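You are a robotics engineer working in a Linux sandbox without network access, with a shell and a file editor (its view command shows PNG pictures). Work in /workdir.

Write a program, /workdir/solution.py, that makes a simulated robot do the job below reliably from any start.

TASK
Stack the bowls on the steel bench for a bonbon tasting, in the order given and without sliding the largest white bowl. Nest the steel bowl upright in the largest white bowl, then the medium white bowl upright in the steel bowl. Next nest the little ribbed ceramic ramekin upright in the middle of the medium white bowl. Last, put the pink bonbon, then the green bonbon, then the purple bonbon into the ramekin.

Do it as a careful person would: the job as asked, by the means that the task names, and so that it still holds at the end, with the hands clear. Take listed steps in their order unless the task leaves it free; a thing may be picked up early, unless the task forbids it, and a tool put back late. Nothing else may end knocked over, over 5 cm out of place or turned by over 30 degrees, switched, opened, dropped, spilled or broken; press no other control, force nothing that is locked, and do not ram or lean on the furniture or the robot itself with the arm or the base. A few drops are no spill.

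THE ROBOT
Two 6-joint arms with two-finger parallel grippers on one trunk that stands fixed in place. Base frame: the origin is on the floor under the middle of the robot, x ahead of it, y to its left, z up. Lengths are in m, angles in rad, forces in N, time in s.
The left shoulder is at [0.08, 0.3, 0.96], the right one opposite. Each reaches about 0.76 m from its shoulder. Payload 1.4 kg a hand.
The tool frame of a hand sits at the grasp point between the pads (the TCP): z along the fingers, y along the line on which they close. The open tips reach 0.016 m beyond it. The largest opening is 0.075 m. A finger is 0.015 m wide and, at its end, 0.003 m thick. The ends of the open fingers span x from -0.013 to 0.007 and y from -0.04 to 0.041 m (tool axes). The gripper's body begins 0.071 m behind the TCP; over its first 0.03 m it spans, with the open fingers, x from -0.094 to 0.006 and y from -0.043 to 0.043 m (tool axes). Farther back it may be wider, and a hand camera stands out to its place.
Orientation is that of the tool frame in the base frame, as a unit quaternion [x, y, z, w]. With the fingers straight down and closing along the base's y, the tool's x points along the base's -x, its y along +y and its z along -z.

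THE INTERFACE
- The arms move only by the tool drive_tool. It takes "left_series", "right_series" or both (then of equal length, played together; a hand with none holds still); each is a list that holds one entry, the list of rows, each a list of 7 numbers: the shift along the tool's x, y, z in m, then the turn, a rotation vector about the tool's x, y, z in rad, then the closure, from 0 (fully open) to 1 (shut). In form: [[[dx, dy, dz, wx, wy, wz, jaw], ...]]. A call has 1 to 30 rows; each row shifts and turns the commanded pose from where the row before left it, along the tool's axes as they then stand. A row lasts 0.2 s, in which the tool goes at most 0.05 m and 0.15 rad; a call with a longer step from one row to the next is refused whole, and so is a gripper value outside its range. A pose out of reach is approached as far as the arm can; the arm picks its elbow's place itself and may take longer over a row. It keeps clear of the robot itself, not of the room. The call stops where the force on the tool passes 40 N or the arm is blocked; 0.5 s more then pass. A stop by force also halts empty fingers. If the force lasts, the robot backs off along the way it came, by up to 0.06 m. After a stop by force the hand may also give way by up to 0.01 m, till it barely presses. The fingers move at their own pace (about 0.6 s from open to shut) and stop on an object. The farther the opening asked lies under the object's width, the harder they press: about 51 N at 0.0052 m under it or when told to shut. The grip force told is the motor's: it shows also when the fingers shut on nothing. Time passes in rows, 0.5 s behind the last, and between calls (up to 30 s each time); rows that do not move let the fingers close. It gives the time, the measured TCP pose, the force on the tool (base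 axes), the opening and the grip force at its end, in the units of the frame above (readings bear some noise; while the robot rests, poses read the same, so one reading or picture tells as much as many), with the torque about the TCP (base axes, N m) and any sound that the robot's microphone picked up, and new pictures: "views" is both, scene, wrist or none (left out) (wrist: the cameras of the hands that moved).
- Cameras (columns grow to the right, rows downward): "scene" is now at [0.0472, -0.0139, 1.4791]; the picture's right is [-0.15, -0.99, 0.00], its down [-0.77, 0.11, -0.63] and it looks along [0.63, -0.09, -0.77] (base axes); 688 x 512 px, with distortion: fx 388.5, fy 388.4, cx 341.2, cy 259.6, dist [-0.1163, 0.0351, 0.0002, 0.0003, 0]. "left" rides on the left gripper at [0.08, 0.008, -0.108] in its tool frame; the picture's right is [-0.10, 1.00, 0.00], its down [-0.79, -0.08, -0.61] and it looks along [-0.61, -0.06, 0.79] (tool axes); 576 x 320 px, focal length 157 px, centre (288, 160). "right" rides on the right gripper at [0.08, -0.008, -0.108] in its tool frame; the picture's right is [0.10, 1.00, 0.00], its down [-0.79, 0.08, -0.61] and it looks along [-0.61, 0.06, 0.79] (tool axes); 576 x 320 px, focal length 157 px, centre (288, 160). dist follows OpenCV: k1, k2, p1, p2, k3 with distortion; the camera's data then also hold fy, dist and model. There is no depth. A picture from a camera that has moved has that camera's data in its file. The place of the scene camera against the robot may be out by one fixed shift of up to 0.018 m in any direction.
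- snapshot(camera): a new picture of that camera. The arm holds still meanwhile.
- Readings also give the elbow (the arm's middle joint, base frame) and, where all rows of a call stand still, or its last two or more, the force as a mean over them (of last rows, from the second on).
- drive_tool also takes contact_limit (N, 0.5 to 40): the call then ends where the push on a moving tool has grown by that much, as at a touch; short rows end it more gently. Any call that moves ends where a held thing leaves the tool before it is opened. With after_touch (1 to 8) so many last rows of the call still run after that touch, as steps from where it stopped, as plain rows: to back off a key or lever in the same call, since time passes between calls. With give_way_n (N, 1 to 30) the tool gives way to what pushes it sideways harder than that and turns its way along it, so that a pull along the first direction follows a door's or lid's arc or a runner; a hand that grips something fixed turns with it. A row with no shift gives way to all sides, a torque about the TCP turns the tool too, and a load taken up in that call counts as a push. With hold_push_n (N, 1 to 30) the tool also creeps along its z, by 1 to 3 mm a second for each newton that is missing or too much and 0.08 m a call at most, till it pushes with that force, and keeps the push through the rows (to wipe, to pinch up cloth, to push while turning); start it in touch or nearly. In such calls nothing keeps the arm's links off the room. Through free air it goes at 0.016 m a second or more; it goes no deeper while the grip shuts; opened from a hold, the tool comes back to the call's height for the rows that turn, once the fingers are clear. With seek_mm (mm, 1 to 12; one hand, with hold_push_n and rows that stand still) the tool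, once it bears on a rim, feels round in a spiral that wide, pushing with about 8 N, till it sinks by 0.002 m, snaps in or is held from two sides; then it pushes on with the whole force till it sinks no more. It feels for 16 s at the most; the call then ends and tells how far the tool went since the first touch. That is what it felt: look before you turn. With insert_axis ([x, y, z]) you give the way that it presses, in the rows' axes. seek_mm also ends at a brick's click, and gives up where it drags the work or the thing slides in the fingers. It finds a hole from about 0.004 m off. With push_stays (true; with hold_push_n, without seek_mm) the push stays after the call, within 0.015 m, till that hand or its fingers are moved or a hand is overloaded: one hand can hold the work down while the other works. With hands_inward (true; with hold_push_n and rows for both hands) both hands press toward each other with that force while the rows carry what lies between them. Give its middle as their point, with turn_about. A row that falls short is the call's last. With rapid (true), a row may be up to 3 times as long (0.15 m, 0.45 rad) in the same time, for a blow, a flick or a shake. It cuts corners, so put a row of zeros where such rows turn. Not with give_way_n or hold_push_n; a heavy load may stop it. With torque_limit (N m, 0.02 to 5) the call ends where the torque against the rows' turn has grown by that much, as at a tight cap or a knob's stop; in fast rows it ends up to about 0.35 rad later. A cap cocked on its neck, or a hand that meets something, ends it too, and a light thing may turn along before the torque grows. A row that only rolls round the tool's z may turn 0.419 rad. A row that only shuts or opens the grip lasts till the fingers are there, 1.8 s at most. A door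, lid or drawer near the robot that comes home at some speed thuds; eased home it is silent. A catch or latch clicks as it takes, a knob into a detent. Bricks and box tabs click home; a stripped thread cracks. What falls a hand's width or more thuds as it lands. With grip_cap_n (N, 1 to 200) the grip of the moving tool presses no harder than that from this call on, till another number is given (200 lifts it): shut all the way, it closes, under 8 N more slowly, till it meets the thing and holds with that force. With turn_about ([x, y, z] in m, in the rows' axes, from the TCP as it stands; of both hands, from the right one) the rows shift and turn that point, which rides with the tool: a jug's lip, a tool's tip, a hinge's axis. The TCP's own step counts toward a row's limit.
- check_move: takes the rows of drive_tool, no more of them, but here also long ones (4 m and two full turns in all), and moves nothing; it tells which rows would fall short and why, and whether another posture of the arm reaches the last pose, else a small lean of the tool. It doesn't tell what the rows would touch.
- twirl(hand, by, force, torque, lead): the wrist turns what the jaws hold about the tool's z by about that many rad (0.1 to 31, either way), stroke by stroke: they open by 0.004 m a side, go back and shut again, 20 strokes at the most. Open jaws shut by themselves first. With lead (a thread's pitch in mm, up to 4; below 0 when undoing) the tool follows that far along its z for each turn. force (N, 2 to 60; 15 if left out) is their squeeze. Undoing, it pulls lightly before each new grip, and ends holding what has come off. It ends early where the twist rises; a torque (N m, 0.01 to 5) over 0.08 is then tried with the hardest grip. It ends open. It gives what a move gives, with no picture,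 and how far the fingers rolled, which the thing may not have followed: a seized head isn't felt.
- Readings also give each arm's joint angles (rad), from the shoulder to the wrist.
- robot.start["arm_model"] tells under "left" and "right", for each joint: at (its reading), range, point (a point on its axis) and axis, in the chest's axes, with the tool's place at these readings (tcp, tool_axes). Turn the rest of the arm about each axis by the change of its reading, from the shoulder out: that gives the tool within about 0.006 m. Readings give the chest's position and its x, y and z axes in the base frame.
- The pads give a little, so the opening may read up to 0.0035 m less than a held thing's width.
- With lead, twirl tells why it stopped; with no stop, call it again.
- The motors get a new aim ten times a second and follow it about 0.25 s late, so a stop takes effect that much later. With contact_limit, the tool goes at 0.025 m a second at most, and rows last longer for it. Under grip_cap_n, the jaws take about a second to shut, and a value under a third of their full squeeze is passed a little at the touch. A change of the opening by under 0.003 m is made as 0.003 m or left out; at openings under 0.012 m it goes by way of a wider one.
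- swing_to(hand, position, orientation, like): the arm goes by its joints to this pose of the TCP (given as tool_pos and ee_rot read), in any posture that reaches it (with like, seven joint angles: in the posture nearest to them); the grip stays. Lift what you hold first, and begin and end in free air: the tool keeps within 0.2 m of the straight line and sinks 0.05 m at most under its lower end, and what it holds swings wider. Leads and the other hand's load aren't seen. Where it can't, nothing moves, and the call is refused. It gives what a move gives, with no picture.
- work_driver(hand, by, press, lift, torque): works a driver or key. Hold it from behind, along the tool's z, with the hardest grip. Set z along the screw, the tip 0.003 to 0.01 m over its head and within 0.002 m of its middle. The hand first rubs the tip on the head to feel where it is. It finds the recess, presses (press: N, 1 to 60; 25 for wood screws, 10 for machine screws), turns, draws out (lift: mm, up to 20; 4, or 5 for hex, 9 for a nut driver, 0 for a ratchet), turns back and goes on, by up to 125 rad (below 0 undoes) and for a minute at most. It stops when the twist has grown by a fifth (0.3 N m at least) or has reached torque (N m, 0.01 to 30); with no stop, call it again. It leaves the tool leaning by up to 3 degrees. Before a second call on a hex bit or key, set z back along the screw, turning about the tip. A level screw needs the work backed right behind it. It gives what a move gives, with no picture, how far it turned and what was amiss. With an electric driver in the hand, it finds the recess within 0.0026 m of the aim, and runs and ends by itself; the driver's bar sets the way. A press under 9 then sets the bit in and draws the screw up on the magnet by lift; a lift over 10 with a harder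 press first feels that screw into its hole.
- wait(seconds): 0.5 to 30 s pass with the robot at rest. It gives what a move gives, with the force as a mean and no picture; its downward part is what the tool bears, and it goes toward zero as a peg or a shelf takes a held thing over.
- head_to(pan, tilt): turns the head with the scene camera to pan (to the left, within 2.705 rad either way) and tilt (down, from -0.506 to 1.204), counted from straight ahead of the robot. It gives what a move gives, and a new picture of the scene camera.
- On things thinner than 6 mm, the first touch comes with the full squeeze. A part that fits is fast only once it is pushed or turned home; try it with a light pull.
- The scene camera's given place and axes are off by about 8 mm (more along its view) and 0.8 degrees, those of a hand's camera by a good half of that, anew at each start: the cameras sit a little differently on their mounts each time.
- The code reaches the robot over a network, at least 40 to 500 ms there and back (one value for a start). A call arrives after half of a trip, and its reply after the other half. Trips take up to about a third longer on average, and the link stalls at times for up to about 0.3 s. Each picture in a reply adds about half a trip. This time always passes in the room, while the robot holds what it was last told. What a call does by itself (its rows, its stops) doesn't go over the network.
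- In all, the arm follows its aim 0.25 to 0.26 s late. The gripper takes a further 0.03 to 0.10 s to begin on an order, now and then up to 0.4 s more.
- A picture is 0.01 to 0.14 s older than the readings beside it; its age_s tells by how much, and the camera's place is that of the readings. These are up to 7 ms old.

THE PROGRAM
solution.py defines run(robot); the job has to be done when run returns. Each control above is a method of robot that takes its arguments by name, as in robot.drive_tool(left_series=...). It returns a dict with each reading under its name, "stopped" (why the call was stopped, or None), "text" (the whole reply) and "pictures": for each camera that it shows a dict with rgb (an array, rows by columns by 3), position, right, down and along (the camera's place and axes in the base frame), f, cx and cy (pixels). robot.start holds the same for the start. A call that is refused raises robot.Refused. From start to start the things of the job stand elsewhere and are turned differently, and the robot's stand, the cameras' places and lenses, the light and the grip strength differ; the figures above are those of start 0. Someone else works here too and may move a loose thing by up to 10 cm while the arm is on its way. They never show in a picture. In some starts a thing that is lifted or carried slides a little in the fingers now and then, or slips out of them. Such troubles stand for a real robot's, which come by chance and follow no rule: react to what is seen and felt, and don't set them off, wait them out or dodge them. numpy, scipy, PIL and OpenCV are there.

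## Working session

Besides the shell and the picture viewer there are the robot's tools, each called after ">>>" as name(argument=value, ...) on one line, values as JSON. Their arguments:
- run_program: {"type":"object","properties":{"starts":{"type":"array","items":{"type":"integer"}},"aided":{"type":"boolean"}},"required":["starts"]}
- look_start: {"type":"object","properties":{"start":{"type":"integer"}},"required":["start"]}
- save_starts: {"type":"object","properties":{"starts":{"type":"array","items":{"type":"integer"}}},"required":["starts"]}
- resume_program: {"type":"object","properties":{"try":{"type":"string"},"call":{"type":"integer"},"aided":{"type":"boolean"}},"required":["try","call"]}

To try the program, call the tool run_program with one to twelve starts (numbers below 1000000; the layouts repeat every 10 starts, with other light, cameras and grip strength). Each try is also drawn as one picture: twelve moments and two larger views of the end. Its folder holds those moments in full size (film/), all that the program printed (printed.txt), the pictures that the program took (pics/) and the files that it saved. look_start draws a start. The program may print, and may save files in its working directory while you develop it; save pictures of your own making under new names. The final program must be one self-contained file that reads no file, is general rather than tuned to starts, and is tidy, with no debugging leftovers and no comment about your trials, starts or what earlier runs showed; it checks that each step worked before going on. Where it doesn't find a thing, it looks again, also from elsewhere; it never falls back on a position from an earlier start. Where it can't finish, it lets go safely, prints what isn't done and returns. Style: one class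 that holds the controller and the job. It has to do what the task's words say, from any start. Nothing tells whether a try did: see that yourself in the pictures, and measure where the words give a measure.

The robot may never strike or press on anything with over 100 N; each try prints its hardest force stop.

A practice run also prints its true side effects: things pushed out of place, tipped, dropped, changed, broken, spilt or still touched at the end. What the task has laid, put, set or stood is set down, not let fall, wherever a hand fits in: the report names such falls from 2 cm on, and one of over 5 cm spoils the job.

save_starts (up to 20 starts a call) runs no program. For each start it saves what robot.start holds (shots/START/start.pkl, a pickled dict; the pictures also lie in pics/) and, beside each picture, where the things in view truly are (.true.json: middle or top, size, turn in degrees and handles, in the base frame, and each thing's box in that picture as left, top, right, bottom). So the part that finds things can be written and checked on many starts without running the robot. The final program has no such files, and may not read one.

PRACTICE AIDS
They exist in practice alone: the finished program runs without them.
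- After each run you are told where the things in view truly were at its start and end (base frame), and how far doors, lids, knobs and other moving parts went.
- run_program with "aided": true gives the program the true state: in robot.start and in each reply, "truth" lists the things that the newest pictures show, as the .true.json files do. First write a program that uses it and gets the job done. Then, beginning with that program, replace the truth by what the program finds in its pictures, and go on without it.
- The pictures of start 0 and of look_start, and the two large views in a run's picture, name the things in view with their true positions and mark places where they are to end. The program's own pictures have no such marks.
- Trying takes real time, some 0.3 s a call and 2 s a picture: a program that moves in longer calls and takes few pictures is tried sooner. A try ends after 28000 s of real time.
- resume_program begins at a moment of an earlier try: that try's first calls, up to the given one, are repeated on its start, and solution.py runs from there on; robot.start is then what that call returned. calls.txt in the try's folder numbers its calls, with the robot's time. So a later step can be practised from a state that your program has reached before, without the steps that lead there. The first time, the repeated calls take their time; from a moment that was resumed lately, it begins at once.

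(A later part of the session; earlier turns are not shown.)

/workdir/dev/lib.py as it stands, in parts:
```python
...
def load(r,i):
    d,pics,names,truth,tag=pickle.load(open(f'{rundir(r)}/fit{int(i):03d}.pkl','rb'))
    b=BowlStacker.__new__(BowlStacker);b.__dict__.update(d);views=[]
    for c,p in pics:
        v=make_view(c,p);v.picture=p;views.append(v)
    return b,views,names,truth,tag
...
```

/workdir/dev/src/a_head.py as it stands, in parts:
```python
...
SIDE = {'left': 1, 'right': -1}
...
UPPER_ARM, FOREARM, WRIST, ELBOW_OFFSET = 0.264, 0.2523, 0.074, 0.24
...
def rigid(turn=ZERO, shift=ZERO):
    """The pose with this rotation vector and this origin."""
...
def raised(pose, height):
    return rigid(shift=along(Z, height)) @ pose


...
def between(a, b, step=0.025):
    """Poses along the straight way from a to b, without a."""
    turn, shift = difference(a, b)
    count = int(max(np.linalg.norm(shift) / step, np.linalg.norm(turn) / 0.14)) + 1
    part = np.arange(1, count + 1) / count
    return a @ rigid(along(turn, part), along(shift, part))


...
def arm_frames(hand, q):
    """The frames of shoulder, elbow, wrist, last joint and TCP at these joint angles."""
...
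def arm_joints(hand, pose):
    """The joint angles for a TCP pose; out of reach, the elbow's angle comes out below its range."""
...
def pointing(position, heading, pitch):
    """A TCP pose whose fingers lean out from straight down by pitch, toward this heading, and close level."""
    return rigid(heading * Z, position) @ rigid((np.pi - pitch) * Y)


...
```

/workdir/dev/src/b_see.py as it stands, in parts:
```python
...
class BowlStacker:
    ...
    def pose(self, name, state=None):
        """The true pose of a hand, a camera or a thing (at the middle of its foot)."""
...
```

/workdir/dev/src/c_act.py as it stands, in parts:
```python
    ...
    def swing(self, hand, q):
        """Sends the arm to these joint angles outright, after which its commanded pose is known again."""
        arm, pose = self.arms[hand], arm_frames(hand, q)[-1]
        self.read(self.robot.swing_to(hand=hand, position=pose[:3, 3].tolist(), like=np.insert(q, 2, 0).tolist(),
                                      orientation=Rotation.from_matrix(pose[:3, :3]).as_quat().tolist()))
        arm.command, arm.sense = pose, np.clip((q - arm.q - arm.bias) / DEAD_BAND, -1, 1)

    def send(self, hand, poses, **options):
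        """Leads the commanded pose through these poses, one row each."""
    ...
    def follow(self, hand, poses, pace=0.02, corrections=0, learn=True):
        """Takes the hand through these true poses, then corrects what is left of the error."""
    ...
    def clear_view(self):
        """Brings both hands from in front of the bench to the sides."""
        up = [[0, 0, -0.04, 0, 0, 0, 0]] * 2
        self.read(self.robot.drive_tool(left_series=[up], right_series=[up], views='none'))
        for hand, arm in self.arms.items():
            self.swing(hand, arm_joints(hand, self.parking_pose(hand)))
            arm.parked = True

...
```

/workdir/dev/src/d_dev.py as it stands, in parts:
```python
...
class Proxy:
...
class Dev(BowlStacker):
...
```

```bash
cd /workdir/dev; python - <<'E'
from lib import *
print(arm_joints('right',pointing([0.6,-0.1,1.06],0.4,0.85)))
R=[]
for d in ('007_start0','007_start3'):
    for name,kw,r in pickle.load(open(f'/workdir/runs/{d}/log.pkl','rb')):
        for h in SIDE:
            if h+'_series' in kw:
                q=arm_joints(h,rigid(Rotation.from_quat(r[h+'_ee_rot']).as_rotvec(),r[h+'_tool_pos']));R.append((q[2]-ELBOW_OFFSET,np.linalg.norm(r[h+'_ft_force'])))
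R=np.array(R)
for a,b in zip([0,.35,.45,.6,.8,1,1.3],[.35,.45,.6,.8,1,1.3,3]):
    m=(R[:,0]>=a)&(R[:,0]<b)
    if m.any(): print(a,b,m.sum(),R[m,1].mean().round(1),R[m,1].max().round(1))
E
tail -5 ../runs/008_start3/calls.txt; ls ../runs/008_start3/film
```

```text
[ 0.35  0.69  0.76  0.84  1.53 -0.04]
0 0.35 48 5.9 15.4
0.35 0.45 19 5.9 15.6
0.45 0.6 40 5.2 11.6
0.6 0.8 30 5.1 16.6
0.8 1 32 4.7 8.9
1 1.3 168 3.5 8.3
1.3 3 44 3.4 6.7
51 85.5 s drive_tool
52 87.9 s drive_tool
53 91.9 s drive_tool
54 93.4 s drive_tool
55 94.3 s swing_to
00_0s.png
01_15s.png
02_20s.png
03_31s.png
04_36s.png
05_48s.png
06_53s.png
07_64s.png
08_70s.png
09_80s.png
10_86s.png
11_94s.png
```

View /workdir/runs/008_start3/film.png

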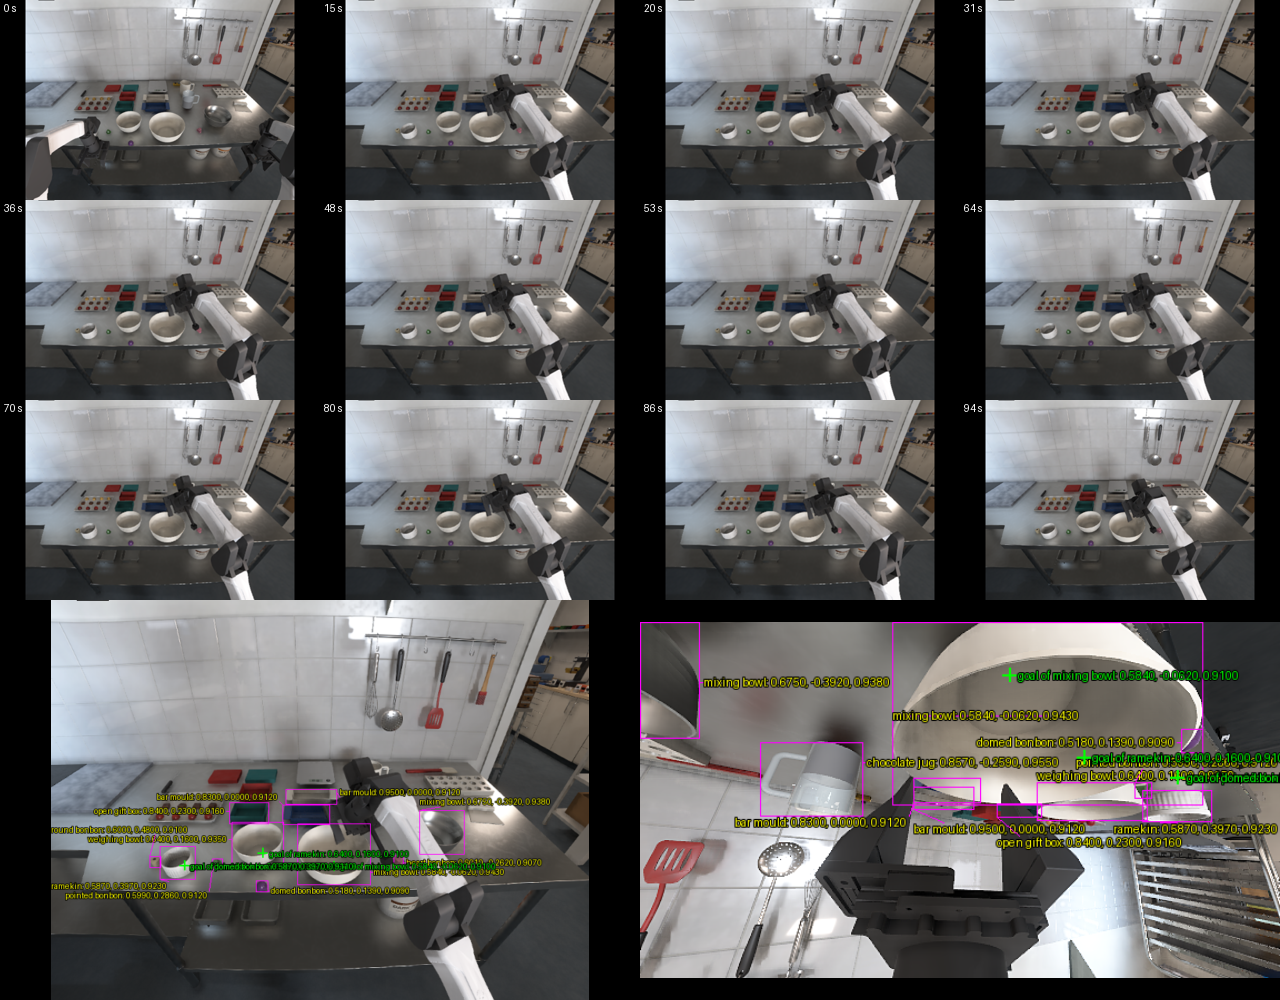

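```bash
cd /workdir/dev; cat > src/x_exp.py <<'E'

def run(robot):
    p = Proxy(robot); b = Dev(p); b.clear_view(); hand = 'right'; arm = b.arms[hand]
    P0 = pointing([0.58, -0.12, 1.05], 0.4, 0.87)
    b.follow(hand, between(b.pose(hand), raised(P0, 0.05)), 0.03)
    q0 = arm_joints(hand, P0); print(q0 * 1000)
    b.swing(hand, q0)
    for v in ([0, 1, 0, 0, 0, 0], [0, 0, 1, 0, 0, 0], [0, 0, 0, 1, 0, 0], [0, -0.5, 1, -0.5, 0, 0]):
        print('dir', v); rows = []
        for k in [1, 2, 3, 4, 5, 4, 3, 2, 1, 0, -1, -2, -3, -4, -5, -4, -3, -2, -1, 0, 0, 0]:
            c = q0 + np.array(v) * k * 0.007
            b.send(hand, [arm_frames(hand, c)[-1]])
            J = np.array(p.last[hand + '_joint angles'])
            rows.append(np.r_[k * 7, (arm.q - q0)[1:4] * 1e3])
        for r in np.array(rows).T: print(' '.join(f'{x:4.0f}' for x in r))
    pickle.dump(p.log, open('log.pkl', 'wb'))
E
cat src/a_head.py src/b_see.py src/c_act.py src/d_dev.py src/x_exp.py > ../solution.py
```

```text
(no output)
```

>>> run_program(starts=[3])

```text
start 3: the program ran to its end; ended at 82 s after 93 calls; force stops 0; side effects: none; picture: runs/009_start3/film.png
truly, at the start (base frame, m): mixing bowl middle [0.675, -0.392, 0.938], turned 83.0 degrees; mixing bowl middle [0.584, -0.062, 0.943], turned 102.0 degrees; weighing bowl middle [0.64, 0.16, 0.935], turned 0.0 degrees; ramekin middle [0.587, 0.397, 0.923], turned -20.0 degrees; heart bonbon middle [0.601, -0.262, 0.907], turned 163.0 degrees; pointed bonbon middle [0.599, 0.286, 0.912], turned 10.0 degrees; domed bonbon middle [0.518, 0.139, 0.909], turned 81.0 degrees; round bonbon middle [0.6, 0.48, 0.91], turned 0.0 degrees; domed bonbon middle [0.829, 0.385, 0.913], turned -100.0 degrees
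truly, at the end (base frame, m): mixing bowl middle [0.675, -0.392, 0.938], turned 83.0 degrees; mixing bowl middle [0.584, -0.062, 0.943], turned 102.0 degrees; weighing bowl middle [0.64, 0.16, 0.935], turned 0.0 degrees; ramekin middle [0.587, 0.397, 0.923], turned -20.0 degrees; pointed bonbon middle [0.599, 0.286, 0.912], turned 10.0 degrees; domed bonbon middle [0.518, 0.139, 0.909], turned 81.0 degrees; bar mould middle [0.83, 0.0, 0.912], turned -90.0 degrees; chocolate jug middle [0.857, -0.259, 0.955], turned 81.0 degrees; bar mould middle [0.95, 0.0, 0.912], turned -90.0 degrees; round bonbon middle [0.6, 0.48, 0.91], turned 0.0 degrees
[  4     9s]     move r to [ 580.0 -120.0 1100.0] miss [ 0.2  0.8 -5.1] 0.9deg lean 0 calls 1 bias [  0 -14  11 -12   5   1]
[ 318.7  504.2 1117.1  651.9 1508.7  -52.5]
dir [0, 1, 0, 0, 0, 0]
   7   14   21   28   35   28   21   14    7    0   -7  -14  -21  -28  -35  -28  -21  -14   -7    0    0    0
  18   17   17   19   22   20   21   20   17   16   11    2  -12  -13  -17  -15  -16  -16  -15   -8   -8   -8
  -7    5   11    6    4    2    2    2    3    4    3    0    6    7    3    1   -4   -5   -4   -6   -5   -5
   6   -5  -13   -3    0   -3    2    2   -2    1    0    2   -3    0    2   -4    5    1   -1    5    5    5
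dir [0, 0, 1, 0, 0, 0]
   7   14   21   28   35   28   21   14    7    0   -7  -14  -21  -28  -35  -28  -21  -14   -7    0    0    0
  -6   -6   -6   -4   -4   -5   -4   -5   -5   -3   -0   -3   -2   -2   -2   -3   -1   -0    1    0    0    0
  -4   10   12   18   23   26   24   18   13   -1  -10  -16  -24  -30  -35  -33  -29  -22  -12   -9   -8   -8
   8    1    3    2    1    0    2    2    1    5   11    5    5    6    8    4    5    3    4    4    4    4
dir [0, 0, 0, 1, 0, 0]
   7   14   21   28   35   28   21   14    7    0   -7  -14  -21  -28  -35  -28  -21  -14   -7    0    0    0
  -1    1    3    1    2    1   -0    2    1    0    3    3    0    2    1    3    1    1    2    0    1    1
  -5   -8  -12   -0   -4   -2    3   -1    4    5   -2   -5    0   -5   -2   -8   -4   -1   -1    1   -1   -1
   8   11   34   26   37   30   22   24    4    1  -10   -7  -12  -22  -26  -22  -17  -15  -14  -12   -9   -9
dir [0, -0.5, 1, -0.5, 0, 0]
   7   14   21   28   35   28   21   14    7    0   -7  -14  -21  -28  -35  -28  -21  -14   -7    0    0    0
   1    1    3    2    1    2    2    2    2    1   -1   -0   -0    1    2    2    2    3    3    1    1    1
  -1    2    5   17   23   24   24   16   15    9    5   -5   -6  -12  -13  -13  -14  -17  -16  -10  -10   -9
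  -9  -10   -8  -11  -14  -13  -13  -10   -9   -8  -11   -3   -3    1    2    2    3    5    4   -0   -0   -1
```

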